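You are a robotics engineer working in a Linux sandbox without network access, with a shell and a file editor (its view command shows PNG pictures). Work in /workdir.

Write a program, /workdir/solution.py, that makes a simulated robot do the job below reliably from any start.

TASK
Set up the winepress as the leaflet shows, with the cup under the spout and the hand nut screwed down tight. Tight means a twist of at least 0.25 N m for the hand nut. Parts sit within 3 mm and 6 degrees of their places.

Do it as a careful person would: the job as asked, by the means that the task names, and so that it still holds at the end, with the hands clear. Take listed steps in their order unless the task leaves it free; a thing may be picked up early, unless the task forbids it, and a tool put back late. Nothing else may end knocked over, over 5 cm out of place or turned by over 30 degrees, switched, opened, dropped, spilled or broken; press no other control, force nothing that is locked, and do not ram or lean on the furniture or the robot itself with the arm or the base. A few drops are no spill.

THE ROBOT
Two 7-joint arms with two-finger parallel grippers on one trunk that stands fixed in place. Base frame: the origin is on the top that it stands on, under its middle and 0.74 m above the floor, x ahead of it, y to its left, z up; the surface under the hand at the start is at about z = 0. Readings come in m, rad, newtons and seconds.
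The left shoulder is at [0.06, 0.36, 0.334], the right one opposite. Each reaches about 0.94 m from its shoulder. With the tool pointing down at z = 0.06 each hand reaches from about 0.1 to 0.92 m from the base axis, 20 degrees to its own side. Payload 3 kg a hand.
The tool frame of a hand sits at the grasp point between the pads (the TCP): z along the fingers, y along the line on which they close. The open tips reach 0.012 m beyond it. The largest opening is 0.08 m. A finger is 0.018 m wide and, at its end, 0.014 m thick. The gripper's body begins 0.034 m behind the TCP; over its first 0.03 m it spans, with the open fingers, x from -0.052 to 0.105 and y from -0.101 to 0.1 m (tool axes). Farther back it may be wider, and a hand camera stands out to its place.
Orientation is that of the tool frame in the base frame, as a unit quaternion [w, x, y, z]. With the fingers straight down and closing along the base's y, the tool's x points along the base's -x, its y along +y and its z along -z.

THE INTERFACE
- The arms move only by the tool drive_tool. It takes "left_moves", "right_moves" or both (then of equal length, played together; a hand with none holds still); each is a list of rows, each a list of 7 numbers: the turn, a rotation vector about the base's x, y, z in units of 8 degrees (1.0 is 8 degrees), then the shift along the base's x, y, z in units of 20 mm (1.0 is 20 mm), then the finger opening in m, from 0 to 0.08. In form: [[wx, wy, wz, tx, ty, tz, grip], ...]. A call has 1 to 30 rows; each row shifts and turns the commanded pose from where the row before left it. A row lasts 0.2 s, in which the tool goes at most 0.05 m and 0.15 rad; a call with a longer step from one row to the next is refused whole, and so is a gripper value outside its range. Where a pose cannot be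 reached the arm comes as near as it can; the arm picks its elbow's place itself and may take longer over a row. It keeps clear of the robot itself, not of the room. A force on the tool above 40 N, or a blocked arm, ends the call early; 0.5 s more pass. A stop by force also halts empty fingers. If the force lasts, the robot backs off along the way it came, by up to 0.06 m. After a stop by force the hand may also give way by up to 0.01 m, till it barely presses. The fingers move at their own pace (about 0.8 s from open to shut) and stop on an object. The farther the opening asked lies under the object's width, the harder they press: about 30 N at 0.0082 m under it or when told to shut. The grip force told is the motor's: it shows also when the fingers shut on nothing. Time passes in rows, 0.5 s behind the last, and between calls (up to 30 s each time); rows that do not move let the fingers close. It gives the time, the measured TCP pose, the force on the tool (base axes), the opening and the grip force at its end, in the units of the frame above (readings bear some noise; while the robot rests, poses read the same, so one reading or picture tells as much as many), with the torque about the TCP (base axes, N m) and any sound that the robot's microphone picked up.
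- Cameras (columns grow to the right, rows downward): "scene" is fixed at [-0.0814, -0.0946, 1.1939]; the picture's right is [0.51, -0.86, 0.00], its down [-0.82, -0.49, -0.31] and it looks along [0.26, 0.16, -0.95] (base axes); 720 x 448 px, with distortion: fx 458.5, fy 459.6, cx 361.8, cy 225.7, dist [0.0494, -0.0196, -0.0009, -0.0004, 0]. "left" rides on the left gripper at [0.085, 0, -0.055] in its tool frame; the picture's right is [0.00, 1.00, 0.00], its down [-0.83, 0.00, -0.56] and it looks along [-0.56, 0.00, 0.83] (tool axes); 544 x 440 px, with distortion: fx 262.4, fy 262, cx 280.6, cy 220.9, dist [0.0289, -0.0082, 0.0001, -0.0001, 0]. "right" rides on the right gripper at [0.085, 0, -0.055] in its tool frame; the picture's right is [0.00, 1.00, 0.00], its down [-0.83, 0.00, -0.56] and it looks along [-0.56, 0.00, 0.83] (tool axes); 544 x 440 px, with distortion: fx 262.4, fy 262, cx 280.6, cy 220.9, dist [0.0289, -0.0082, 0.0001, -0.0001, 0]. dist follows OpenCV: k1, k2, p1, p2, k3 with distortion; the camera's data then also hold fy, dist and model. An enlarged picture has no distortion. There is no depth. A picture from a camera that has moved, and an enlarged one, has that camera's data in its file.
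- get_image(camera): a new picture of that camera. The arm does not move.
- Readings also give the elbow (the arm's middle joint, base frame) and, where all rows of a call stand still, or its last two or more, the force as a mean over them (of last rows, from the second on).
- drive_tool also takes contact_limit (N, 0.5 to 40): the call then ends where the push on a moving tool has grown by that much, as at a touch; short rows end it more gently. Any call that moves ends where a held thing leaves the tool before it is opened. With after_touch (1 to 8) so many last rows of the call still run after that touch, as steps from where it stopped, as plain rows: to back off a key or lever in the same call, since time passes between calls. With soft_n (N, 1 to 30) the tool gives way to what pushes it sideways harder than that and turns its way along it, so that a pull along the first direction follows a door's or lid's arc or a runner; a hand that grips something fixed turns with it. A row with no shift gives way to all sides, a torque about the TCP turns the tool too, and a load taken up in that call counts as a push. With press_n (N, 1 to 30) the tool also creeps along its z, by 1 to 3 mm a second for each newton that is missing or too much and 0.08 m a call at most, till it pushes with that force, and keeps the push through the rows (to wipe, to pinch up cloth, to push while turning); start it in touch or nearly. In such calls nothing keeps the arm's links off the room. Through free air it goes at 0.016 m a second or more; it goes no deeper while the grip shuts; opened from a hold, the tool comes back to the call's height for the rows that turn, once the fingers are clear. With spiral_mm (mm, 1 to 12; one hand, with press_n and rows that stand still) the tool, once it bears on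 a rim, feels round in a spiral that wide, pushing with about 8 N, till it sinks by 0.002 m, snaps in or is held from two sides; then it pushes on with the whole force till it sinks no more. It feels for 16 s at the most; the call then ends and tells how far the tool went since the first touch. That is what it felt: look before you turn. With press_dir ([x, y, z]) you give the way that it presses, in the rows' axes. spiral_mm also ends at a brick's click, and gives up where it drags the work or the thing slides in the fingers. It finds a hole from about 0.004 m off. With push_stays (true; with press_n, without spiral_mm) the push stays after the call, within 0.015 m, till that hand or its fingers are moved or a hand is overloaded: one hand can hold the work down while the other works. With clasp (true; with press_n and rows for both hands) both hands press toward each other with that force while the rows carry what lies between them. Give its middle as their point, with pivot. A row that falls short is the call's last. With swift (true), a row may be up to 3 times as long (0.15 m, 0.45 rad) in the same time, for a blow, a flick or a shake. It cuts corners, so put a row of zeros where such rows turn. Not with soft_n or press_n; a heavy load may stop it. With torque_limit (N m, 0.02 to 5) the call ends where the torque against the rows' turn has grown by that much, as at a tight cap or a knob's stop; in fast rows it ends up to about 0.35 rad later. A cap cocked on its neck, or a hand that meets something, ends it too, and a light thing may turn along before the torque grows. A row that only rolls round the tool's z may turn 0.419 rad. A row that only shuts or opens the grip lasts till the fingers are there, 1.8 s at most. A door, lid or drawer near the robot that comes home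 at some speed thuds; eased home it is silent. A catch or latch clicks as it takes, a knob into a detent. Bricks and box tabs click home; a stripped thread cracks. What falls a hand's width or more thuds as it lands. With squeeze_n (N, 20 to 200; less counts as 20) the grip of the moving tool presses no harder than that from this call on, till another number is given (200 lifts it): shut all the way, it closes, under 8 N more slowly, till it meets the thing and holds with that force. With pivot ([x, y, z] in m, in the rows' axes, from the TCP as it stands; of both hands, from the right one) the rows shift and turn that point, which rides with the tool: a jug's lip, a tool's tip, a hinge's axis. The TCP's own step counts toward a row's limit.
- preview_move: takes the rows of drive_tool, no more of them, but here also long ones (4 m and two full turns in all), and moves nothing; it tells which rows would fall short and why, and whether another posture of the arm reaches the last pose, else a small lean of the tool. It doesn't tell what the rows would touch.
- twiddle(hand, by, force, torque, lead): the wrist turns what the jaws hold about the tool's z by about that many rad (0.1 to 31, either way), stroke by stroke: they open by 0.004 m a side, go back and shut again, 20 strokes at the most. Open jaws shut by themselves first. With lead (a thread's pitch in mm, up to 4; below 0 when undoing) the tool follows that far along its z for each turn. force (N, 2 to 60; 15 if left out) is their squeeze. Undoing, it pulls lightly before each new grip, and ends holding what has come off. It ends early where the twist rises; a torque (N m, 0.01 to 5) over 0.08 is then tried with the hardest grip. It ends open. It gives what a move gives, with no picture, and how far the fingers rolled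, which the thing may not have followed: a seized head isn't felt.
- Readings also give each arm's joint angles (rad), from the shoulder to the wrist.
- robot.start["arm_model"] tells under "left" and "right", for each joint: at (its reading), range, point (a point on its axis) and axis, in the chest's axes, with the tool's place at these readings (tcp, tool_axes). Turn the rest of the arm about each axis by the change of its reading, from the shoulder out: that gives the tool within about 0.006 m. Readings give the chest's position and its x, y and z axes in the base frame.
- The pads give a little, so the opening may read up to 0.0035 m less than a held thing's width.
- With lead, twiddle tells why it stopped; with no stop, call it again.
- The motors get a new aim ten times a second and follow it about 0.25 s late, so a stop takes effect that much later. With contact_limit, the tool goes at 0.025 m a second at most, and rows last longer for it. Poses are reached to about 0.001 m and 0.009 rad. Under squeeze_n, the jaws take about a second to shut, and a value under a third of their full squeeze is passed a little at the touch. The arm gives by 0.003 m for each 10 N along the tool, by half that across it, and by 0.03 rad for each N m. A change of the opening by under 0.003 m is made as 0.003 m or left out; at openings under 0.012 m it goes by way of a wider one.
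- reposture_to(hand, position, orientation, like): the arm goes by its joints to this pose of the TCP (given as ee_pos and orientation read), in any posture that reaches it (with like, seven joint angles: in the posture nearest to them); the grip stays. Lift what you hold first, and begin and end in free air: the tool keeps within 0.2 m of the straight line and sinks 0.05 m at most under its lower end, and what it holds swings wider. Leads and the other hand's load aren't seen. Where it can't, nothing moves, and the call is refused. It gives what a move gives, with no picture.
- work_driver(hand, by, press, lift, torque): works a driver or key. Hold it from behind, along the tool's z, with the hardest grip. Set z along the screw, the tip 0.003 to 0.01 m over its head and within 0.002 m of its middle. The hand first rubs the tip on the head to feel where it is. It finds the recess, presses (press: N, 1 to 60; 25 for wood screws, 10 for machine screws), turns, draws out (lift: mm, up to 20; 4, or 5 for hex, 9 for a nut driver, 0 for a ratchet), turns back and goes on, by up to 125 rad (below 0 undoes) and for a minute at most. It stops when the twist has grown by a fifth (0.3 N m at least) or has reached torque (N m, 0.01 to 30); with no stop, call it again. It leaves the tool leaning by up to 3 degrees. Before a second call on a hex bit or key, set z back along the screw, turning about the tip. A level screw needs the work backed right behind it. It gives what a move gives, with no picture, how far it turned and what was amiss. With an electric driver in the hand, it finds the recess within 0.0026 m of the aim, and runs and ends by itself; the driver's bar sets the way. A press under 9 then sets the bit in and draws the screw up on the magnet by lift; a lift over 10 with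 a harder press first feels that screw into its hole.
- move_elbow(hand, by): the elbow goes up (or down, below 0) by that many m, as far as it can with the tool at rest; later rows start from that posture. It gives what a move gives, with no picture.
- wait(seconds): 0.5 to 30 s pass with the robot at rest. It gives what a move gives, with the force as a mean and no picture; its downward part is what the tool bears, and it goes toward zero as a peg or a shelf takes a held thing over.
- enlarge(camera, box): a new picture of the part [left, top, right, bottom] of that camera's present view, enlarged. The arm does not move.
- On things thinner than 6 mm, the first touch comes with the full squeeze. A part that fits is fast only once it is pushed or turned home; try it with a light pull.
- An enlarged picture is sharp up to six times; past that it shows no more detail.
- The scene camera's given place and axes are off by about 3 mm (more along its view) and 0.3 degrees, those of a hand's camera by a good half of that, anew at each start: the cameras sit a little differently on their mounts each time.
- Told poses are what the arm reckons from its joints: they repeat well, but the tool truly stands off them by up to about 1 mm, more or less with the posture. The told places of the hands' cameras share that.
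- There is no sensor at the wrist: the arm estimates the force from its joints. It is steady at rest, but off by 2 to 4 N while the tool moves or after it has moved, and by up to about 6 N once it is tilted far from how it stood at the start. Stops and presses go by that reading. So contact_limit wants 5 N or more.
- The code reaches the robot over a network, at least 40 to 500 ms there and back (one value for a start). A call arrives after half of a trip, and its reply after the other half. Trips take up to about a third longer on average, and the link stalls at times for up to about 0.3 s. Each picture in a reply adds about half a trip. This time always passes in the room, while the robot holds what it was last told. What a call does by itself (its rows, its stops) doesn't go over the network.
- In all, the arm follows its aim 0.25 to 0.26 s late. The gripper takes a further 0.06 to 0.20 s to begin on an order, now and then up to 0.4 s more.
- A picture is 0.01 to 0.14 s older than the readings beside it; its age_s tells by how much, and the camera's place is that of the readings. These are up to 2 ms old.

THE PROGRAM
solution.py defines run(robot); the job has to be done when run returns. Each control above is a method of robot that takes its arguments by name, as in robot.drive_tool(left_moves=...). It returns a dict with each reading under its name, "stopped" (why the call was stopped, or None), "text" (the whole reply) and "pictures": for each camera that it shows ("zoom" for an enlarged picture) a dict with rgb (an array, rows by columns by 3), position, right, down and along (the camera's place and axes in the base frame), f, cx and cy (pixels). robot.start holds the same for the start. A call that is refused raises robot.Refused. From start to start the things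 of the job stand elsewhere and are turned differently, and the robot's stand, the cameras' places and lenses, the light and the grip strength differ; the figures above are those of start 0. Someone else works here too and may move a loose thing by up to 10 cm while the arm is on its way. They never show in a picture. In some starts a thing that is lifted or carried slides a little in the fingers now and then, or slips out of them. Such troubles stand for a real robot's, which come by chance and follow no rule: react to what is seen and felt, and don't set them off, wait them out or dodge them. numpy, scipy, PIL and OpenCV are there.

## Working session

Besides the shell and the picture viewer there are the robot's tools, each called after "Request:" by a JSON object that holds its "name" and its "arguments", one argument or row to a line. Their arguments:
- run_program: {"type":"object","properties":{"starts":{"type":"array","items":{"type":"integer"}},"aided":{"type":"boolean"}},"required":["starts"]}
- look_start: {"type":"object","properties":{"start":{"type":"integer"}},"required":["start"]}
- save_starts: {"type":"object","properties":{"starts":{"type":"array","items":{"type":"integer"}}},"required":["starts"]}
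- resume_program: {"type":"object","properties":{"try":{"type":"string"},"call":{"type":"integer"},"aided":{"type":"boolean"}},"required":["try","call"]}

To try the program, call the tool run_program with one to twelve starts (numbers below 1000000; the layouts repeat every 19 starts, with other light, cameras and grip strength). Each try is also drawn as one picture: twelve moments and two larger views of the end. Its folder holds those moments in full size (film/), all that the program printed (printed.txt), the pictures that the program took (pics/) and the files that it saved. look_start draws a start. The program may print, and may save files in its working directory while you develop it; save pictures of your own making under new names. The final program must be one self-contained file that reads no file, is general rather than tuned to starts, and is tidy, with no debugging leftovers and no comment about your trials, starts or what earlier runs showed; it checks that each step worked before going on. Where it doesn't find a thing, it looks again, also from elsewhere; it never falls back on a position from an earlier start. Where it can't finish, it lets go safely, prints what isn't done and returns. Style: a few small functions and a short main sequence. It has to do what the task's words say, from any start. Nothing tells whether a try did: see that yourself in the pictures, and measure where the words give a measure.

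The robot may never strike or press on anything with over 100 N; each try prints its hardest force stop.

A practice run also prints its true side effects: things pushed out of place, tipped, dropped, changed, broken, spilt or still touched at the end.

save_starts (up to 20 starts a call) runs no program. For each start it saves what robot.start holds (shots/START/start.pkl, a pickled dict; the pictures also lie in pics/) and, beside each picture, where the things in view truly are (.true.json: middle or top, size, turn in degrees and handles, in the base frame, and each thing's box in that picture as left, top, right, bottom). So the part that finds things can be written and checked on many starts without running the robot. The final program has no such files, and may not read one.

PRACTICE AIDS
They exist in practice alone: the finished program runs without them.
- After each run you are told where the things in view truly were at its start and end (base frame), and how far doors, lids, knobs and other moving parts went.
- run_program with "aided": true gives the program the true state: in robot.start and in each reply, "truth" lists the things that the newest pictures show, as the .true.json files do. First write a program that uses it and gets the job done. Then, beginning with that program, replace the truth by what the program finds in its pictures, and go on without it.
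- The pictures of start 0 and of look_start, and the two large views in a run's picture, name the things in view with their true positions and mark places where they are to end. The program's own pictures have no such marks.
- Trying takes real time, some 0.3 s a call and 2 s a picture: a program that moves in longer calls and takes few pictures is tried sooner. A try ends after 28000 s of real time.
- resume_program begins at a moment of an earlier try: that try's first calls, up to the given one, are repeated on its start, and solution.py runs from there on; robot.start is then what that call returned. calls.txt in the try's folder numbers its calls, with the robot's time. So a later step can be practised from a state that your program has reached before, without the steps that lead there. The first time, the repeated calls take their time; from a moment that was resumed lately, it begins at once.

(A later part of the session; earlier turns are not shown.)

```bash
cd /workdir; cut -c1-200 my/s3.txt; echo ------; cut -c1-200 my/s15.txt
```

```text
101 DROP washer 119 298
113 fit book WASHER 0.96 [141. -73.6 0. -0. 0. 1.9]  truth-est [-3. 0.6 0.5] yaw 92.0 tilt 0
113 > pick left 1.85
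123 ! fetch the left hand stopped 26 mm short
135 fit book WASHER 0.96 [140.7 -73.8 0. -0. 0. 1.7]  truth-est [-2.7 0.8 0.5] yaw 92.0 tilt 0
135 > pick left 1.41
145 ! fetch the left hand stopped 26 mm short
153 fit book WASHER 1.00 [138.2 -72.2 0. -0. 0. -5.8]  truth-est [-0.2 -0.8 0.5] yaw 92.0 tilt 0
153 > pick left 1.16
163 ! fetch the left hand stopped 26 mm short
171 fit book WASHER 1.00 [138.4 -72.4 0. -0. 0. 0.5]  truth-est [-0.4 -0.6 0.5] yaw 92.0 tilt 0
171 > pick left 1.21
181 ! fetch the left hand stopped 22 mm short
193 fit book WASHER 0.96 [140.7 -73.6 0. -0. 0. 3.3]  truth-est [-2.7 0.6 0.5] yaw 92.0 tilt 0
193 > pick left 1.00
202 ! fetch the left hand stopped 26 mm short
216 fit book WASHER 0.96 [141.3 -73.6 0. -0. 0. 3.3]  truth-est [-3.3 0.6 0.5] yaw 92.0 tilt 0
216 > pick left 0.64
226 ! fetch the left hand stopped 26 mm short
240 fit book WASHER 0.96 [140.8 -73.4 0. -0. 0. 4.3]  truth-est [-2.8 0.4 0.5] yaw 92.0 tilt 0
240 > pick left 0.42
249 ! fetch the left hand stopped 26 mm short
263 fit book WASHER 0.96 [141. -73.5 0. -0. 0. 3.9]  truth-est [-3. 0.5 0.5] yaw 92.0 tilt 0
263 > pick right 0.19
269 ! fetch reposture_to was refused: it found no way there; nothing moved
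269 > pick right 1.92
287 DROP hand nut 132 69
294 fit book NUT 0.93 [522.1 -86.9 0. 0. 0. 44.7]  truth-est [-1.1 -0.1 2. ] yaw 165.0 tilt 7
294 fit on_top NUT 0.91 [522. -87. 4. 0. 0. 44.6]  truth-est [-1. -0. -2.] yaw 165.0 tilt 7
294 > drag right 1.35
311 fit book NUT 0.94 [521.1 -83.9 0. 0. 0. 41.6]  truth-est [-2.1 -0.1 2. ] yaw 161.0 tilt 7
311 fit on_top NUT 0.95 [521.1 -83.9 4. 0. 0. 41.5]  truth-est [-2.1 -0.1 -2. ] yaw 161.0 tilt 7
311 > drag right 1.13
319 ! fetch the right hand stopped 7 mm short
325 fit book NUT 0.92 [521.2 -84. 0. 0. 0. 41.6]  truth-est [-2.2 0. 2. ] yaw 161.0 tilt 7
325 fit on_top NUT 0.94 [521.1 -84. 4. 0. 0. 41.5]  truth-est [-2.1 0. -2. ] yaw 161.0 tilt 7
325 > drag right 0.13
333 ! fetch the right hand stopped 8 mm short
339 fit book NUT 0.94 [521.2 -84.1 0. 0. 0. 41.6]  truth-est [-2.2 0.1 2. ] yaw 161.0 tilt 7
339 fit on_top NUT 0.95 [521.2 -84.1 4. 0. 0. 41.5]  truth-est [-2.2 0.1 -2. ] yaw 161.0 tilt 7
339 > drag right -0.87
347 ! fetch the right hand stopped 7 mm short
353 fit book NUT 0.95 [521. -83.9 0. 0. 0. 41.6]  truth-est [-2. -0.1 2. ] yaw 161.0 tilt 7
353 fit on_top NUT 0.96 [521. -83.9 4. 0. 0. 41.5]  truth-est [-2. -0.1 -2. ] yaw 161.0 tilt 7
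353 > drag right -1.87
361 ! fetch the right hand stopped 7 mm short
367 fit book NUT 0.93 [521.1 -83.9 0. 0. 0. 41.6]  truth-est [-2.1 -0.1 2. ] yaw 161.0 tilt 7
367 fit on_top NUT 0.94 [521.1 -83.9 4. 0. 0. 41.5]  truth-est [-2.1 -0.1 -2. ] yaw 161.0 tilt 7
367 > drag right -2.87
375 ! fetch the right hand stopped 7 mm short
381 fit book NUT 0.95 [521. -83.9 0. 0. 0. 41.5]  truth-est [-2. -0.1 2. ] yaw 161.0 tilt 7
381 > drag
381 ! fetch out of reach
386 fit book NUT 0.94 [520.8 -84.1 0. 0. 0. 41.6]  truth-est [-1.8 0.1 2. ] yaw 161.0 tilt 7
386 fit on_top NUT 0.94 [520.8 -84.1 4. 0. 0. 41.5]  truth-est [-1.8 0.1 -2. ] yaw 161.0 tilt 7
386 > drag right -3.99
395 ! fetch the right hand stopped 6 mm short
402 fit book NUT 0.95 [520.6 -84.6 0. 0. 0. 41.5]  truth-est [-1.6 0.6 2. ] yaw 161.0 tilt 7
402 fit on_top NUT 0.96 [520.6 -84.6 4. 0. 0. 41.5]  truth-est [-1.6 0.6 -2. ] yaw 161.0 tilt 7
402 > drag right -4.99
437 fit book NUT 0.89 [ 509.6 -103.5 7.6 6.8 27.9 13.5]  truth-est [-0.4 0.6 -0.1] yaw 128.0 tilt 29
437 > drag left 1.30
459 fit book NUT 0.90 [ 547.4 -155.4 0. -0. -0. 12.5]  truth-est [-0.4 0.4 -0. ] yaw 133.0 tilt 0
459 > drag left 1.59
480 fit book NUT 0.90 [ 596.7 -183.7 0. -0. -0. 12.7]  truth-est [ 0.3 -0.3 -0. ] yaw 133.0 tilt 0
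480 > pick left 1.07
494 ! fetch the hand nut slipped in the left hand and fell
495 > pick right 2.00
513 DROP pressure plate 141 287
520 fit book PLATE 0.98 [239.8 -93.2 0.1 -0. 0. 4.3]  truth-est [-0.8 -0.8 0.4] yaw -11.0 tilt 0
520 > pick left 1.34
536 DROP pressure plate 123 33
724 > pick left 1.90
730 ! fetch the block is no longer where it was
736 fit book BLOCK 0.91 [ 152.8 -117.7 -0.1 0. 0. 147.6]  truth-est [ 0.2 -0.3 0.1] yaw 148.0 tilt 0
736 > pick right 1.97
750 DROP block 144 322
778 fit on_top BLOCK 0.94 [ 308. -167.6 12. -0. 0. 169. ]  truth-est [1. 0.6 0. ] yaw -11.0 tilt 0
778 > pick left 1.62
795 DROP block 126 273
815 fit book BLOCK 0.86 [262.3 -45.7 5.3 61.9 -0.5 89.3]  truth-est [ 0.2 -2.1 3.5] yaw 89.0 tilt 62
815 > drag left 1.05
838 fit book BLOCK 0.93 [231.7 -39.8 9.6 89.9 -0.7 105.9]  truth-est [-0.2 -0.8 0.4] yaw 106.0 tilt 90
838 > pick right 1.58
857 > pick right 1.99
876 > pick right 2.00
895 > pick left 1.95
913 DROP half board 140 2
921 fit book HALF_BOARD 0.84 [ 610.5 -104.5 -0.1 -0. -0. -85.7]  truth-est [-0.9 -0.1 0.1] yaw -86.0 tilt 0
921 fit book HALF_BOARD 0.93 [ 611.6 -104.1 -2.6 -0. 0. -85.6]  truth-est [-2. -0.5 2.6] yaw -86.0 tilt 0
921 > pick right 1.00
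936 DROP half board 162 34
942 fit book HALF_BOARD 0.92 [ 498.1 -249.4 6.9 11. -4.9 27.8]  truth-est [-0. -0.2 3.9] yaw 28.0 tilt 12
943 fit book HALF_BOARD 0.92 [ 498.1 -249.4 6.9 11. -5. 27.8]  truth-est [-0. -0.2 3.9] yaw 28.0 tilt 12
943 > pick right 1.46
------
108 DROP washer 126 263
115 fit book WASHER 1.00 [ 270.7 -135. 0. 0. -0. -2.2]  truth-est [-1.7 -1. 0.5] yaw 114.0 tilt 0
115 > drag right 1.28
131 fit book WASHER 1.00 [ 266.8 -135.1 0. -0. 0. -6.5]  truth-est [-1.8 -0.9 0.5] yaw 113.0 tilt 0
131 > drag right 1.16
150 fit book WASHER 0.99 [235.3 -84. -0. 0. 0. -5.2]  truth-est [0.7 1. 0.5] yaw 113.0 tilt 0
150 > pick left 1.90
166 DROP washer 117 343
264 fit book WASHER 0.99 [ 359.6 -262.8 12.4 -0. -0. 1.4]  truth-est [0.4 0.8 0.1] yaw 166.0 tilt 0
264 > drag
264 ! fetch out of reach
360 fit book WASHER 0.97 [ 359.7 -262.5 12.4 -0. -0. 9.3]  truth-est [0.3 0.5 0.1] yaw 166.0 tilt 0
360 > drag
360 ! fetch out of reach
455 fit book WASHER 1.00 [ 359.7 -262.5 12.5 -0. -0. -6.9]  truth-est [0.3 0.5 0. ] yaw 166.0 tilt 0
455 > drag
455 ! fetch out of reach
551 fit book WASHER 0.99 [ 359.5 -262.7 12.5 -0. -0. 0.1]  truth-est [0.5 0.7 0. ] yaw 166.0 tilt 0
551 > drag
551 ! fetch out of reach
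647 fit book WASHER 0.98 [ 359.6 -262.4 12.4 -0. -0. 0.1]  truth-est [0.4 0.4 0.1] yaw 166.0 tilt 0
647 > drag
647 ! fetch out of reach
742 fit book WASHER 1.00 [ 359.9 -262.6 12.4 -0. -0. -0.4]  truth-est [0.1 0.6 0.1] yaw 166.0 tilt 0
742 > drag
742 ! fetch out of reach
838 fit book WASHER 0.99 [ 359.6 -262.5 12.5 -0. -0. 0.4]  truth-est [0.4 0.5 0. ] yaw 166.0 tilt 0
838 > drag
838 ! fetch out of reach
934 fit book WASHER 0.99 [ 359.6 -262.3 12.4 -0. -0. 4.3]  truth-est [0.4 0.3 0.1] yaw 166.0 tilt 0
934 > drag
934 ! fetch out of reach
934 > pick right 2.00
950 DROP hand nut 119 173
957 fit book NUT 0.81 [368.7 16.9 1.6 0. -0. 42.4]  truth-est [-0.7 1.2 0.4] yaw -78.0 tilt 10
957 fit book NUT 0.93 [368.1 18.8 2. 5. -2.5 42. ]  truth-est [-0.5 0.3 0.1] yaw -78.0 tilt 10
957 > drag right 1.35
976 fit book NUT 0.94 [361.8 12.8 0.1 -0. 0. 43.2]  truth-est [ 0.2 0.2 -0.1] yaw -77.0 tilt 0
976 > drag right 1.42
995 fit book NUT 0.94 [366.6 8.3 0.1 -0. 0. 43.3]  truth-est [ 0.4 -0.3 -0.1] yaw -77.0 tilt 0
995 > pick left 1.00
1831.6 hand nut 131 256
1843.9 book NUT 0.99 [ 262.3 -119.1 0. 0. 0. 19.9]  truth-est [-1.3 -0.9 -0. ] yaw -40.0 tilt 0
1843.9 drag left 1.42
1879.1 book NUT 0.99 [ 262.8 -120.6 0. 0. 0. 22. ]  truth-est [-0.8 -0.4 -0. ] yaw -38.0 tilt 0
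1879.1 drag left 1.27
1917.6 book NUT 0.99 [ 260.5 -117.9 0. 0. 0. 22.5]  truth-est [-1.5 -1.1 -0. ] yaw -38.0 tilt 0
1917.6 drag left 1.48
1953.4 book NUT 0.98 [ 262.8 -114.2 0. 0. 0. 23. ]  truth-est [-0.8 -0.8 -0. ] yaw -37.0 tilt 0
1953.4 drag left 1.55
1988.4 book NUT 0.94 [237.8 -70.6 0. 0. 0. 18.3]  truth-est [-1.8 -0.4 -0. ] yaw -42.0 tilt 0
1988.4 pick left 1.79
2029.1 pick left 2.00
2054.6 pressure plate 137 247
2227.0 book PLATE 0.85 [ 359.2 -262.1 -0.1 0. -0. -28.7]  truth-est [-295.2 198.1 0.6] yaw 9.0 tilt 180
2248.5 book PLATE 0.83 [ 359.6 -262.6 -0. 0. -0. 23.6]  truth-est [-295.6 198.6 0.5] yaw 9.0 tilt 180
2248.5 book PLATE 0.85 [ 359.6 -262.6 0. 0. 0.1 23.7]  truth-est [-295.6 198.6 0.5] yaw 9.0 tilt 180
2248.5 book PLATE 0.83 [ 358.9 -262.5 0.3 0.5 1.7 11.2]  truth-est [-295.3 198.6 0.2] yaw 9.0 tilt 180
2248.5 book PLATE 0.86 [ 359.6 -262.6 0. -0.2 -0.1 30.7]  truth-est [-295.6 198.6 0.5] yaw 9.0 tilt 180
2248.5 drag
2248.5 fetch out of reach
2425.3 book PLATE 0.89 [ 359.3 -262.2 -0.2 0. -0. 1.6]  truth-est [-295.3 198.2 0.7] yaw 9.0 tilt 180
2425.3 drag
2425.3 fetch out of reach
2600.7 book PLATE 0.83 [ 359.4 -262. -0.1 0. -0. -7.9]  truth-est [-295.4 198. 0.6] yaw 9.0 tilt 180
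2600.7 book PLATE 0.80 [ 359.8 -262.3 -0.8 0.1 -0.9 -13. ]  truth-est [-295.6 198.3 1.3] yaw 9.0 tilt 180
2600.7 book PLATE 0.87 [ 361.4 -262.9 1.2 -4. -8.5 -5. ]  truth-est [-295.9 198. -0.6] yaw 9.0 tilt 180
2736.6 pick right 2.00
2761.3 block 139 222
2769.6 book BLOCK 0.95 [302.4 -47.1 10.8 -0.8 -0.3 47.7]  truth-est [-1.3 -1. 1.2] yaw -132.0 tilt 0
2769.6 drag right 1.44
2794.6 fetch the right hand stopped 26 mm short
2801.3 book BLOCK 0.95 [299.1 -52.5 11.1 -0.9 -0.7 43.1]  truth-est [-0.8 -0.5 0.9] yaw -137.0 tilt 0
2801.3 drag left 1.05
2855.3 book BLOCK 0.94 [283.9 -11.9 -0. 0. -0. 73.7]  truth-est [-0.9 -1.1 0. ] yaw -106.0 tilt 0
2855.3 pick left 1.02
2897.2 block 158 66
2917.3 book BLOCK 0.89 [ 539.5 -215.5 10. 90. -0. 107.7]  truth-est [0.1 0.5 0. ] yaw 108.0 tilt 90
2917.3 pick right 1.90
2961.1 pick right 1.96
2996.8 pick right 1.93
3024.0 pick right 1.94
3048.8 half board 155 47
```

```bash
cd /workdir; cut -c1-200 my/s5.txt; echo; sed -n 1,400p runs/041_start3/log.txt | sed -n 330,400p | cut -c1-260
```

```text
104 DROP washer 122 27
195 fit book WASHER 1.00 [274.6 -77.7 12.4 -0. 0. -5.3]  truth-est [ 1.4 -0.3 0.1] yaw 90.0 tilt 0
195 > drag left 1.24
213 fit book WASHER 0.99 [ 301.5 -122.3 0. -0. -0. -17.3]  truth-est [-1.5 2.3 12.5] yaw 90.0 tilt 0
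213 fit on_top WASHER 0.98 [ 300.7 -121.2 12. 0. 0. -16.4]  truth-est [-0.7 1.2 0.5] yaw 90.0 tilt 0
213 > pick left 1.03
229 DROP washer 115 96
237 fit book WASHER 0.97 [416. -42.6 -0. 0. 0. -1. ]  truth-est [-0. 0.6 0.5] yaw 104.0 tilt 0
237 > drag
237 ! fetch out of reach
242 fit book WASHER 0.99 [416.2 -42.8 0. 0. 0. -8.8]  truth-est [-0.2 0.8 0.5] yaw 104.0 tilt 0
242 > drag
242 ! fetch out of reach
247 fit book WASHER 0.97 [416. -42.4 0. 0. 0. -7.5]  truth-est [0. 0.4 0.5] yaw 104.0 tilt 0
247 > drag
247 ! fetch out of reach
252 fit book WASHER 0.98 [416.5 -42.8 0. 0. 0. -8.7]  truth-est [-0.5 0.8 0.5] yaw 104.0 tilt 0
252 > drag
252 ! fetch out of reach
257 fit book WASHER 1.00 [416.2 -42.7 0. 0. 0. -7. ]  truth-est [-0.2 0.7 0.5] yaw 104.0 tilt 0
257 > drag
257 ! fetch out of reach
261 fit book WASHER 0.97 [416.3 -42.5 -0. 0. 0. -2.8]  truth-est [-0.3 0.5 0.5] yaw 104.0 tilt 0
261 > drag
261 ! fetch out of reach
265 fit book WASHER 0.95 [416. -42.7 0. 0. 0. -0.8]  truth-est [0. 0.7 0.5] yaw 104.0 tilt 0
265 > drag
265 ! fetch out of reach
269 fit book WASHER 1.00 [416.2 -42.8 0. 0. 0. -7.1]  truth-est [-0.2 0.8 0.5] yaw 104.0 tilt 0
269 > drag
269 ! fetch out of reach
269 > pick left 2.00
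284 DROP hand nut 124 196
294 fit book NUT 0.90 [569.4 137.6 0. -0. -0. 66.6]  truth-est [ 0.6 -0.6 -0. ] yaw -173.0 tilt 0
294 > pick left 1.16
303 ! fetch the left hand stopped 6 mm short
313 fit book NUT 0.91 [569.2 137.6 0. -0. -0. 6.6]  truth-est [ 0.8 -0.6 -0. ] yaw -173.0 tilt 0
313 > pick right 1.13
324 ! fetch the right hand stopped 6 mm short
362 fit book NUT 0.90 [568.8 137.2 0. -0. -0. 6.7]  truth-est [ 1.2 -0.2 -0. ] yaw -173.0 tilt 0
362 > pick right 0.97
373 ! fetch the right hand stopped 8 mm short
411 fit book NUT 0.90 [569.4 137. 0. -0. -0. 6.7]  truth-est [ 0.6 0. -0. ] yaw -173.0 tilt 0
411 > pick right 0.83
426 DROP hand nut 119 123
434 fit book NUT 0.90 [ 551.6 -180. 24. 180. -0. 22.3]  truth-est [ 0.4 -0. -0. ] yaw 22.0 tilt 180
434 > pick right 1.15
448 ! fetch the hand nut slipped in the right hand and fell
454 fit book NUT 0.92 [ 552.1 -178.3 24. 180. -0. 22.9]  truth-est [-0.1 1.3 -0. ] yaw 23.0 tilt 180
454 > pick right 1.14
476 > pick left 1.84
498 > pick left 1.88
517 > pick right 1.90
534 DROP pressure plate 132 149
708 > pick right 2.00
724 DROP block 138 44
731 fit book BLOCK 0.93 [ 454.4 -259.8 9.9 90. -0. 145.6]  truth-est [-0.8 0.1 0.1] yaw -34.0 tilt 90
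731 > pick right 1.20
752 > pick left 1.29
778 > pick right 1.84
795 DROP block 138 197
803 fit book BLOCK 0.96 [438. 173.2 10. 90. 0. 16. ]  truth-est [ 1.5 -0.7 0. ] yaw -164.0 tilt 90
803 > pick right 1.06
824 > pick left 1.98
838 ! fetch reposture_to was refused: it found no way there; nothing moved
846 > pick left 1.97
860 DROP half board 145 290
866 fit book HALF_BOARD 0.91 [220.8 78.6 13.4 -13.6 1.1 49.9]  truth-est [ 1.5 -0.5 2.2] yaw 50.0 tilt 13
866 > drag
866 ! fetch out of reach
870 fit book HALF_BOARD 0.91 [221. 78.5 13.6 -13.7 1.2 49.9]  truth-est [ 1.3 -0.5 2.1] yaw 50.0 tilt 13
870 > drag
870 ! fetch out of reach
874 fit book HALF_BOARD 0.92 [220.7 78.4 13.3 -13.7 1.2 49.9]  truth-est [ 1.6 -0.4 2.3] yaw 50.0 tilt 13
874 > drag
874 ! fetch out of reach
878 fit book HALF_BOARD 0.90 [220.8 78.1 13.6 -13.7 1.1 49.9]  truth-est [ 1.5 -0.1 2. ] yaw 50.0 tilt 13
878 > drag
878 ! fetch out of reach
882 fit book HALF_BOARD 0.92 [220.6 78.5 13.8 -13.7 1.2 49.9]  truth-est [ 1.7 -0.5 1.8] yaw 50.0 tilt 13
882 > drag
882 ! fetch out of reach
886 fit book HALF_BOARD 0.90 [220.9 78.3 13.6 -13.7 1.1 49.9]  truth-est [ 1.4 -0.3 2. ] yaw 50.0 tilt 13
886 > drag
886 ! fetch out of reach
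890 fit book HALF_BOARD 0.91 [220.4 78.1 13.9 -13.7 1.3 49.9]  truth-est [ 1.9 -0. 1.7] yaw 50.0 tilt 13
890 > drag
890 ! fetch out of reach
894 fit book HALF_BOARD 0.91 [221. 78.1 13.6 -13.7 1.3 49.9]  truth-est [ 1.2 -0.1 1.9] yaw 50.0 tilt 13
894 > drag
894 ! fetch out of reach

 284  407.7     fit look_at_load NUT 0.95 [  0.5  16.   -0.2 -90.1  -0.1 180. ] moved [ 0.5 -0.2 -0.2] 
 284  407.7     fit look_at_load NUT 0.95 [  0.5  16.   -0.2 -90.1  -0.1 180. ] moved [-1.1  0.6  1.8] 
 284  407.7     fit look_at_load NUT 0.94 [  0.5  16.   -0.2 -90.2  -0.1 180. ] moved [ 4.5 -2.6 -2.2] 
 284  407.7    load [   0.5    0.2   16.   179.9   -0.  -179.9] truth-est [-0.9 -0.2 -0.1] yaw -166.0 tilt 0
 285  411.9  . r reposture_to dq0.03 [ 485.    23.8  329.6 -179.4   -2.4  135.8] w49.3 F [-0.6 -1.6 -0.7] q [ 1.    0.09 -0.29  1.97  0.07  1.11  1.46] 
 286  413.4  . r reposture_to dq0.02 [518.5 -97.9 186.  179.9  -0.1 136.1] w49.3 F [ 1.1 -1.2 -0.8] q [0.5  0.15 0.02 2.29 0.   0.7  1.29] 
 287  414.5  DROP hand nut 132 69
 288  415.4  . r drive_tool [0. 0. 0.] g61 [518.5 -97.6 185.7 179.9  -0.1 136.1] w61.6 F [ 1.2 -1.1  0.5] q [0.5  0.15 0.02 2.29 0.   0.7  1.29]  heard: thud
 290  419.7  . r reposture_to dq0.01 [ 566.   -77.   281.6 -170.5  -14.   165.5] w61.6 F [-0.4 -1.9 -1.9] q [0.49 0.31 0.01 1.74 0.04 1.38 0.72] 
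 291  421.5  . r reposture_to dq0.02 [ 554.5  -84.2  406.5  179.9  -34.  -159.9] w61.6 F [-1.7 -1.6 -1.9] q [ 0.48  0.47 -0.01  1.18  0.08  2.07  0.14] 
 292  422.6  > scan right
 294  422.6   fit book NUT 0.93 [522.1 -86.9   0.    0.    0.   44.7] moved [-0.5  0.8  0. ] truth-est [-1.1 -0.1  2. ] yaw 165.0 tilt 7
 294  422.6   fit on_top NUT 0.91 [522.  -87.    4.    0.    0.   44.6] moved [-0.  -0.  -0.1] truth-est [-1. -0. -2.] yaw 165.0 tilt 7
 294  422.6   fit book NUT 0.34 [ 522.4  -86.4   24.  -180.     0.    44.8] moved [0.8 1.2 0. ] truth-est [-1.4 -0.6  2. ] yaw 165.0 tilt 7
 294  422.6  > fetch hand nut
 294  422.6   > shift_part
 294  422.6    > drag right 1.35
 295  427.8     . r drive_tool [0. 0. 0.] g0 [ 554.4  -83.4  407.   180.   -34.  -160. ] w0.0 F [-1.7 -1.5 -1.9] q [ 0.48  0.47 -0.01  1.18  0.08  2.07  0.14] 
 296  430.2     . r reposture_to dq0.00 [ 541.  -159.4   81.8 -179.8  -54.9  104.3] w0.0 F [-3.   0.6  0.5] q [ 0.34  0.53 -0.2   2.15  1.25  1.16  0.51] 
 298  431.2     fit straddle NUT 0.48 [522.1 -87.8   4.   -0.    0.  -77.3] moved [ 0.1 -0.8  0. ] truth-est [-1.1  0.8 -2. ] yaw 165.0 tilt 7
 298  431.2     fit straddle NUT 0.54 [521.7 -86.5   1.4  -0.    0.  -77.1] moved [-0.4  1.3 -2.6] truth-est [-0.7 -0.5  0.6] yaw 165.0 tilt 7
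 298  431.2     fit straddle NUT 0.96 [519.2 -86.8   2.1  -6.6   1.6 -75.1] moved [-1.5  1.  -2. ] truth-est [ 0.4 -0.2  0. ] yaw 165.0 tilt 7
 300  433.6     . r drive_tool [ -0.2  18.7 -18.3] g0 [ 540.7 -140.4   64.1 -168.5  -56.2   95.3] w0.0 F [-1.2  0.7  1.6] q [ 0.34  0.61 -0.18  2.08  1.23  1.21  0.61] 
 302  437.1     . r drive_tool [-12.4  36.2 -24.6] g0 [ 528.2 -104.5   39.6 -167.7  -56.2   94.6] w0.0 F [-1.6  0.4  0.9] q [ 0.39  0.66 -0.16  2.07  1.31  1.16  0.59] 
 303  437.8     . r drive_tool [0. 0. 0.] g0 [ 528.2 -104.5   39.5 -167.7  -56.2   94.6] w0.0 F [-1.6  0.4  0.9] q [ 0.39  0.66 -0.16  2.07  1.31  1.16  0.59] 
 304  443.5     . r drive_tool [  0.1 -59.7   1. ] g0 [ 529.2 -161.7   20.2 -168.6  -55.7   96.3] w0.0 F [-1.9  7.   8.6] q [ 0.33  0.7  -0.2   2.07  1.24  1.21  0.52] 
 305  444.3     . r drive_tool [0. 0. 0.] g0 [ 529.2 -161.7   20.2 -168.6  -55.6   96.1] w0.0 F [-1.9  7.1  8.6] q [ 0.33  0.7  -0.2   2.07  1.24  1.2   0.52] 
 306  447.6     . r drive_tool [ 0.  0. 60.] g0 [ 528.6 -165.    77.  -167.9  -56.3   95.3] w0.0 F [-2.2  1.5  0.5] q [ 0.32  0.56 -0.21  2.13  1.19  1.24  0.59] 
 307  449.3  . r reposture_to dq0.01 [ 539.2  -65.9  225.2  160.6  -43.8 -173.6] w0.0 F [-2.4 -1.  -1.6] q [ 0.43  0.53 -0.09  1.63  0.54  1.66  0.23] 
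 308  450.9  . r reposture_to dq0.03 [ 551.4  -62.7  407.2  180.   -33.8 -140. ] w0.0 F [-1.  -2.2 -1.7] q [ 0.58  0.51 -0.01  1.12 -0.07  2.09 -0.14] 
 309  452.0  > scan right
 311  452.0   fit book NUT 0.94 [521.1 -83.9   0.    0.    0.   41.6] moved [-0.2  0.6  0. ] truth-est [-2.1 -0.1  2. ] yaw 161.0 tilt 7
 311  452.0   fit on_top NUT 0.95 [521.1 -83.9   4.    0.    0.   41.5] moved [-0.  -0.  -0.1] truth-est [-2.1 -0.1 -2. ] yaw 161.0 tilt 7
 311  452.0   fit book NUT 0.41 [ 521.3  -84.4   24.  -180.     0.    41.8] moved [-0.3  0.   0. ] truth-est [-2.3  0.4  2. ] yaw 161.0 tilt 7
 311  452.0  > fetch hand nut
 311  452.0   > shift_part
 311  452.0    > drag right 1.13
 312  461.1     . r reposture_to dq0.00 [ 584.7 -105.    92.1 -179.9  -45.1  161.1] w0.0 F [-3.  -0.5 -1.9] q [ 0.34  0.82 -0.05  1.48  0.46  1.53  0.44] 
 314  462.2     fit straddle NUT 0.61 [521.5 -84.    3.8   0.    0.  -18. ] moved [ 0.4 -0.  -0.1] truth-est [-2.5 -0.  -1.8] yaw 161.0 tilt 7
 314  462.2     fit straddle NUT 0.65 [521.2 -83.9   2.8   0.    0.  -18.1] moved [-0.3  0.1 -1.1] truth-est [-2.2 -0.1 -0.8] yaw 161.0 tilt 7
 314  462.2     fit straddle NUT 0.98 [518.1 -83.9   1.9  -2.2   6.7 -18.5] moved [-1.9  0.1 -2. ] truth-est [-0.6 -0.1  0.2] yaw 161.0 tilt 7
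 316  464.5     . r drive_tool [-11.7   5.3 -26.5] g0 [ 573.2  -99.5   66.8 -176.8  -51.6  159.3] w0.0 F [-4.1 -0.3 -1.5] q [ 0.33  0.93 -0.03  1.39  0.47  1.64  0.46] 
 318  467.1     . r drive_tool [-33.7  10.1 -28.4] g0 [ 545.4  -90.2   43.7 -176.3  -51.4  158.8] w0.0 F [-1.5 -0.4  0.8] q [ 0.35  0.9  -0.02  1.51  0.49  1.54  0.45] STOP stopped in row 6 (right hand): the force on the tool changed by as much as was asked; t
 319  468.4     . r drive_tool [-5.9  0.8 -5.3] g0 [ 544.9  -90.7   43.4 -176.4  -51.3  159. ] w0.0 F [-4.9 -1.2  4.4] q [ 0.35  0.9  -0.02  1.51  0.48  1.53  0.44] STOP stopped in row 3 (right hand): the force on the tool changed by as much as was asked; the 
 319  468.4     ! drag the right hand stopped 7 mm short
 319  468.4    ! shift_part the right hand stopped 7 mm short
 319  468.4   ! fetch the right hand stopped 7 mm short
 319  468.4  > recover
 320  470.8   . r drive_tool [28.3 -8.8 23.4] g0 [ 572.8 -100.4   64.1 -176.2  -52.2  158.8] w0.0 F [-3.2 -0.4 -3.2] q [ 0.32  0.94 -0.02  1.37  0.47  1.65  0.46] 
 321  472.9   . r drive_tool [12.2 -4.4 28.6] g0 [ 585.5 -104.6   93.2  179.7  -45.4  161.5] w0.0 F [-2.9 -0.4 -2.8] q [ 0.33  0.82 -0.04  1.48  0.45  1.54  0.44] 
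 322  474.4  . r reposture_to dq0.02 [ 550.5  -59.6  406.6  179.9  -33.8 -139.9] w0.0 F [-1.7 -2.9 -1.3] q [ 0.55  0.52  0.04  1.12 -0.09  2.09 -0.13] 
 323  475.5  > scan right
 325  475.5   fit book NUT 0.92 [521.2 -84.    0.    0.    0.   41.6] moved [-0.3  0.4  0. ] truth-est [-2.2  0.   2. ] yaw 161.0 tilt 7
 325  475.5   fit on_top NUT 0.94 [521.1 -84.    4.    0.    0.   41.5] moved [-0.1 -0.  -0.1] truth-est [-2.1  0.  -2. ] yaw 161.0 tilt 7
 325  475.5   fit book NUT 0.38 [ 521.4  -83.6   24.  -180.     0.    41.5] moved [-0.5  0.7  0. ] truth-est [-2.4 -0.4  2. ] yaw 161.0 tilt 7
 325  475.5  > fetch hand nut
 325  475.5   > shift_part
 325  475.5    > drag right 0.13
 326  484.7     . r reposture_to dq0.01 [ 585.2 -104.7   92.6  180.   -45.2  161.4] w0.0 F [-1.6 -0.8 -1.3] q [ 0.34  0.82 -0.04  1.48  0.46  1.54  0.44] 
 328  485.8     fit straddle NUT 0.63 [521.3 -84.2   3.9   0.    0.  -18.1] moved [ 0.2 -0.2 -0.1] truth-est [-2.3  0.2 -1.9] yaw 161.0 tilt 7
 328  485.8     fit straddle NUT 0.65 [521.  -84.2   2.9   0.    0.  -18.1] moved [-0.3  0.1 -0.9] truth-est [-2.   0.2 -0.9] yaw 161.0 tilt 7
 328  485.8     fit straddle NUT 0.98 [517.9 -84.1   2.1  -2.3   6.9 -18.5] moved [-1.9  0.1 -1.9] truth-est [-0.4  0.1 -0. ] yaw 161.0 tilt 7
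 330  488.1     . r drive_tool [-12.    5.  -26.6] g0 [ 573.1 -100.2   66.6 -175.9  -51.3  158.6] w0.0 F [-2.2 -1.3 -1.5] q [ 0.32  0.93 -0.02  1.39  0.47  1.63  0.47] 
 332  490.7     . r drive_tool [-33.8  10.5 -28. ] g0 [ 545.1  -91.4   44.1 -176.6  -51.5  159. ] w0.0 F [-2.   0.  -0.9] q [ 0.34  0.9  -0.01  1.51  0.48  1.54  0.45] STOP stopped in row 5 (right hand): the force on the tool changed by as much as was asked; t
 333  491.8     . r drive_tool [-5.8  1.7 -5.5] g0 [ 544.9  -91.    44.4 -176.1  -51.7  158.5] w0.0 F [-1.9 -0.2 -1.3] q [ 0.34  0.9  -0.01  1.5   0.48  1.54  0.46] STOP stopped in row 3 (right hand): the force on the tool changed by as much as was asked; the 
 333  491.8     ! drag the right hand stopped 8 mm short
 333  491.8    ! shift_part the right hand stopped 8 mm short
 333  491.8   ! fetch the right hand stopped 8 mm short
 333  491.8  > recover
 334  494.1   . r drive_tool [28.2 -9.2 22.2] g0 [ 573.7 -100.2   65.2 -176.2  -52.1  158.9] w0.0 F [-1.3 -1.  -1.9] q [ 0.31  0.94 -0.01  1.37  0.46  1.65  0.47] 
 335  496.2   . r drive_tool [11.5 -4.5 27.7] g0 [ 584.6 -104.9   93.1  179.8  -44.8  161.7] w0.0 F [-1.3 -1.7 -1.2] q [ 0.33  0.82 -0.03  1.49  0.45  1.53  0.44] 
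```

```bash
cd /workdir; grep -n "" runs/041_start3/log.txt | awk '$2>=113 && $2<=146' | cut -c1-330 | grep -v "fit look_at" | head -50; grep "press " runs/041_start3/log.txt | head -2 | cut -c1-250
```

```text
143: 113  164.8   fit book WASHER 0.96 [141.  -73.6   0.   -0.    0.    1.9] moved [-0.6  0.7  0. ] truth-est [-3.   0.6  0.5] yaw 92.0 tilt 0
144: 113  164.8  > fetch washer
145: 113  164.8   > pick left 1.85
146: 114  168.8    . l reposture_to dq0.04 [140.1 -73.2 199.8 179.9  -0.2   2.1] w46.9 F [0.9 0.9 0.9] q [ 0.57 -0.15  0.83  2.57  0.18  0.68 -1.84] 
147: 115  170.3    . l reposture_to dq0.01 [ 140.8  -73.3   82.3 -179.9   -0.2    1.9] w46.9 F [0.5 1.1 1.2] q [ 0.74  0.27  0.57  2.57 -0.42  0.37 -1.42] 
148: 116  171.3    . l drive_tool [0. 0. 0.] g60 [ 140.8  -73.2   82.3 -179.9   -0.2    1.9] w59.8 F [0.6 0.9 1.2] q [ 0.74  0.27  0.57  2.57 -0.42  0.37 -1.42] 
149: 118  172.3    fit straddle WASHER 0.99 [138.9 -74.1   0.4   0.   -0.  173.2] moved [-0.3 -0.5  0.4] truth-est [-0.9  1.1  0.1] yaw 92.0 tilt 0
150: 120  174.4    . l drive_tool [ -3.4   0.4 -24.8] g60 [ 138.9  -74.3   58.9 -179.9    0.4    1.8] w59.8 F [-0.5  0.6  3.5] q [ 0.8   0.35  0.5   2.55 -0.52  0.32 -1.34] 
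151: 122  176.2    . l drive_tool [ -0.    0.2 -45.5] g60 [139.  -74.6  39.2 179.7   0.3   1.9] w59.8 F [0.8 1.  0. ] q [ 0.86  0.41  0.41  2.53 -0.6   0.27 -1.28] STOP stopped in row 2 (left hand): the force on the tool changed by as much as was asked; the c
152: 123  177.2    . l drive_tool [ -0.1   0.5 -25.8] g60 [139.1 -74.7  39.2 179.7   0.3   1.9] w59.8 F [0.1 0.9 0.3] q [ 0.86  0.41  0.42  2.53 -0.6   0.27 -1.28] STOP stopped in row 1 (left hand): the force on the tool changed by as much as was asked; the c
153: 123  177.2    ! pick the left hand stopped 26 mm short
154: 123  177.2   ! fetch the left hand stopped 26 mm short
155: 123  177.2  > recover
156: 124  178.8   . l drive_tool [-0.2  0.4 19.7] g60 [ 138.3  -74.3   58.5 -179.9    0.4    1.8] w59.8 F [1.9 2.5 1.8] q [ 0.8   0.35  0.5   2.55 -0.53  0.32 -1.34] 
157: 125  180.6   . l drive_tool [ 4.  -0.1 24.7] g60 [ 142.8  -74.2   84.  -179.9   -0.1    1.9] w59.8 F [ 1.5 -0.3 -0.6] q [ 0.73  0.27  0.59  2.57 -0.42  0.38 -1.42] 
158: 126  182.7  . l reposture_to dq0.03 [353.8 -46.1 480.2 168.  -12.1  57.9] w59.8 F [0.5 1.5 1.9] q [ 0.68 -0.27  0.32  2.01 -0.2   1.29 -1.11] 
159: 127  184.7  . l reposture_to dq0.01 [167.6 269.6 795.7 167.6  11.6  92.7] w59.8 F [-0.9  0.4  0.2] q [ 0.7  -0.81  0.    1.46  0.    2.2  -0.8 ] 
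160: 128  186.6  . r reposture_to dq0.04 [ 147.9  -36.2  406.6 -179.8  -34.3 -100.2] w80.1 F [ 0.  -1.2  0. ] q [ 1.27 -0.29  0.06  2.16 -0.03  1.87 -0.08] 
161: 129  187.7  > scan right
162: 131  190.5  . r reposture_to dq0.01 [ 169.1 -268.   795.8 -167.9   11.4  -92.7] w80.1 F [-0.3 -0.5  1.3] q [ 0.71 -0.8   0.    1.45 -0.    2.2  -0.8 ] 
163: 132  192.4  . l reposture_to dq0.04 [395.5 266.9 406.3 179.8 -34.1 160.3] w59.8 F [ 1.7  3.  -1. ] q [ 0.32 -0.26 -0.02  2.13 -0.04  1.87 -0.05] 
164: 133  193.4  > scan left
165: 135  193.4   fit book WASHER 0.96 [140.7 -73.8   0.   -0.    0.    1.7] moved [-0.4  0.4  0. ] truth-est [-2.7  0.8  0.5] yaw 92.0 tilt 0
166: 135  193.4  > fetch washer
167: 135  193.4   > pick left 1.41
168: 136  196.7    . l reposture_to dq0.00 [168.  269.1 796.1 167.9  11.4  93. ] w59.8 F [-0.3  1.3 -0.4] q [ 0.7  -0.8   0.    1.45 -0.    2.2  -0.8 ] 
169: 137  199.4    . l reposture_to dq0.00 [353.1 -47.6 480.1 172.7 -15.2  37.1] w59.8 F [0.6 0.9 1.8] q [ 0.72 -0.27  0.28  2.01 -0.21  1.28 -1.46] 
170: 138  201.4    . l reposture_to dq0.03 [140.4 -73.6  82.8 179.9   0.1 -38.4] w59.8 F [ 1.  -1.2  2. ] q [ 0.71  0.27  0.6   2.57 -0.43  0.37 -2.12] 
171: 140  202.5    fit straddle WASHER 1.00 [139.1 -73.5   0.2   0.   -0.  144. ] moved [0.2 0.3 0.2] truth-est [-1.1  0.5  0.3] yaw 92.0 tilt 0
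172: 142  204.6    . l drive_tool [ -3.3   1.  -25.4] g60 [139.  -73.5  58.2 179.9   0.1 -38.3] w59.8 F [1.7 0.  0.3] q [ 0.78  0.35  0.51  2.56 -0.55  0.33 -2.02] 
173: 144  206.3    . l drive_tool [  0.1   0.  -45. ] g60 [ 138.7  -73.1   39.2 -179.9   -0.1  -38.3] w59.8 F [1.7 1.3 1.5] q [ 0.84  0.41  0.43  2.53 -0.64  0.29 -1.95] STOP stopped in row 2 (left hand): the force on the tool changed by as much as was asked; the c
174: 145  207.3    . l drive_tool [  0.4  -0.4 -26. ] g60 [ 138.5  -73.4   39.1 -179.8   -0.1  -38.3] w59.8 F [1.8 1.3 2. ] q [ 0.84  0.41  0.43  2.53 -0.64  0.29 -1.95] STOP stopped in row 1 (left hand): the force on the tool changed by as much as was asked; the c
175: 145  207.3    ! pick the left hand stopped 26 mm short
176: 145  207.3   ! fetch the left hand stopped 26 mm short
177: 145  207.3  > recover
178: 146  208.8   . l drive_tool [ 0.5 -0.1 19.1] g60 [139.6 -73.3  58.5 179.9   0.1 -38.3] w59.8 F [-0.5  0.8  1.2] q [ 0.77  0.35  0.52  2.55 -0.56  0.33 -2.02] 
   4    5.3  wall [828.   0.   0.   0.   0.   0.] press [393.5 -54.6  -0.   -0.   -0.  -89.7] 0.86 leaflet [671.8 244.    0.   -0.   -0.  -84.7] 0.75
   8   14.3   fit sightings_of_press PRESS 0.80 [396.8 -51.5  -0.1   0.   -0.  -90. ] moved [ 0.1  0.1 -0. ] 
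```

```bash
cd /workdir; cut -c1-200 my/s0.txt; grep "press " runs/041_start0/log.txt | head -2 | cut -c1-250
```

```text
98 DROP washer 123 52
107 fit book WASHER 0.92 [509.9 -19.2 6.9 -3.3 23.9 -8.9]  truth-est [ 0.6 -1.8 0.9] yaw 49.0 tilt 25
107 > pick right 1.13
116 ! fetch the right hand stopped 8 mm short
122 fit book WASHER 0.89 [509.8 -19.2 7.1 0.9 24. 1.9]  truth-est [ 0.8 -1.8 0.7] yaw 49.0 tilt 25
122 > pick left 1.05
134 ! fetch the left hand stopped 6 mm short
143 fit book WASHER 0.80 [510.4 -20.8 7.2 -0.8 2.4 -4.3]  truth-est [ 1.5 -0.2 0.3] yaw 49.0 tilt 25
143 fit book WASHER 0.94 [509.2 -20.7 7.4 -2.3 24. -5.9]  truth-est [ 1.4 -0.3 0.4] yaw 49.0 tilt 25
143 > pick right 0.76
157 DROP washer 126 308
168 fit book WASHER 0.98 [296.5 -33.6 0. -0. 0. 5.4]  truth-est [ 0.5 6.6 12.5] yaw -57.0 tilt 0
168 fit on_top WASHER 0.99 [298.5 -25.9 12. -0. -0. 3.4]  truth-est [-1.5 -1.1 0.5] yaw -57.0 tilt 0
211 fit book WASHER 0.94 [286.4 -21.3 0. 0. 0. -17.4]  truth-est [10.6 -5.7 12.5] yaw -57.0 tilt 0
211 fit on_top WASHER 0.99 [295.1 -26.2 12.1 0. 0. -16.6]  truth-est [ 1.9 -0.8 0.4] yaw -57.0 tilt 0
211 > pick left 1.05
232 > pick left 2.00
251 > pick right 2.00
268 DROP hand nut 118 321
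275 fit book NUT 0.95 [ 309. -198.4 24.1 180. 0. 1.6]  
275 > pick left 1.78
295 > pick right 1.98
317 > pick left 1.90
340 > pick right 2.00
358 DROP hand nut 123 182
370 > pick right 1.56
393 > pick right 1.98
414 > pick left 2.00
450 DROP pressure plate 150 63
459 fit book PLATE 0.95 [535.9 -6.1 7.9 -0.9 8.4 -6.9]  truth-est [ 0.5 -0.8 -1.3] yaw -97.0 tilt 9
459 > pick left 1.48
479 DROP pressure plate 141 216
489 fit book PLATE 0.95 [291.9 165.9 9.7 -10.8 -8.3 6.4]  truth-est [-2.2 -0.7 0.1] yaw -152.0 tilt 14
489 > pick right 1.86
509 > pick left 2.00
527 DROP block 130 184
534 fit book BLOCK 0.97 [387.1 180.7 -0.1 -0. -0. 1.6]  truth-est [-1.1 -0.7 0.1] yaw 2.0 tilt 0
534 > drag right 1.13
555 fit book BLOCK 0.97 [394.3 177.7 -0. -0. -0. 2.3]  truth-est [-1.3 -0.7 0. ] yaw 2.0 tilt 0
555 > drag left 1.23
573 fit book BLOCK 0.98 [381. 175.7 -0. -0. -0. -0. ]  truth-est [-2. -0.7 0. ] yaw 0.0 tilt 0
573 > drag right 1.19
593 fit book BLOCK 0.99 [406.3 175.8 -0. -0. -0. 0. ]  truth-est [-1.3 -0.8 0. ] yaw 0.0 tilt 0
593 > drag left 1.27
612 fit book BLOCK 0.99 [449.1 176.9 -0. -0. -0. 1.3]  truth-est [-2.1 -0.9 0. ] yaw 1.0 tilt 0
612 > pick left 1.12
627 DROP block 137 50
649 fit book BLOCK 0.90 [532.1 -28.8 -0. 0. -0. 81.9]  truth-est [-2.1 -0.2 0. ] yaw -98.0 tilt 180
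729 fit book BLOCK 0.94 [531.9 -29.2 -1.6 -0. -0. 81.9]  truth-est [-1.9 0.2 1.6] yaw -98.0 tilt 180
729 fit book BLOCK 0.93 [532. -29.2 -1.5 -0.4 -0. 81.9]  truth-est [-1.9 0.2 1.5] yaw -98.0 tilt 180
729 fit book BLOCK 0.93 [532. -29.2 -1.5 -0.5 -0. 81.9]  truth-est [-1.9 0.2 1.5] yaw -98.0 tilt 180
759 fit book BLOCK 0.85 [530.6 -29.5 -1.3 0. -0. 81.9]  truth-est [-0.6 0.5 1.3] yaw -98.0 tilt 180
759 fit book BLOCK 0.88 [530.5 -29.5 -1.2 0.6 -0. 81.9]  truth-est [-0.6 0.5 1.2] yaw -98.0 tilt 180
759 fit book BLOCK 0.88 [530.6 -29.6 -1.1 -0.4 0.2 81.9]  truth-est [-0.5 0.6 1.1] yaw -98.0 tilt 180
812 > pick right 1.93
828 DROP half board 167 308
834 fit book HALF_BOARD 0.87 [ 222.7 -37.9 -0.1 -0. -0. -113.8]  truth-est [ 0.7 -2.2 0.1] yaw -114.0 tilt 0
834 > pick left 1.43
849 DROP half board 154 327
952 fit book HALF_BOARD 0.88 [289.1 -88.7 9.8 -0. 0. -75.6]  truth-est [-1.5 0.2 2.2] yaw -76.0 tilt 0
952 > pick left 1.85
971 > pick right 1.96
   4    7.0  wall [828.   0.   0.   0.   0.   0.] press [393.7  50.6   0.    0.   -0.  -89.8] 0.84 leaflet [696.4 404.8   0.    0.    0.  -86.5] 0.86
   7   14.2   fit sightings_of_press PRESS 0.84 [396.9  49.7   0.   -0.    0.  -90. ] moved [0.  0.5 0. ] 
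```

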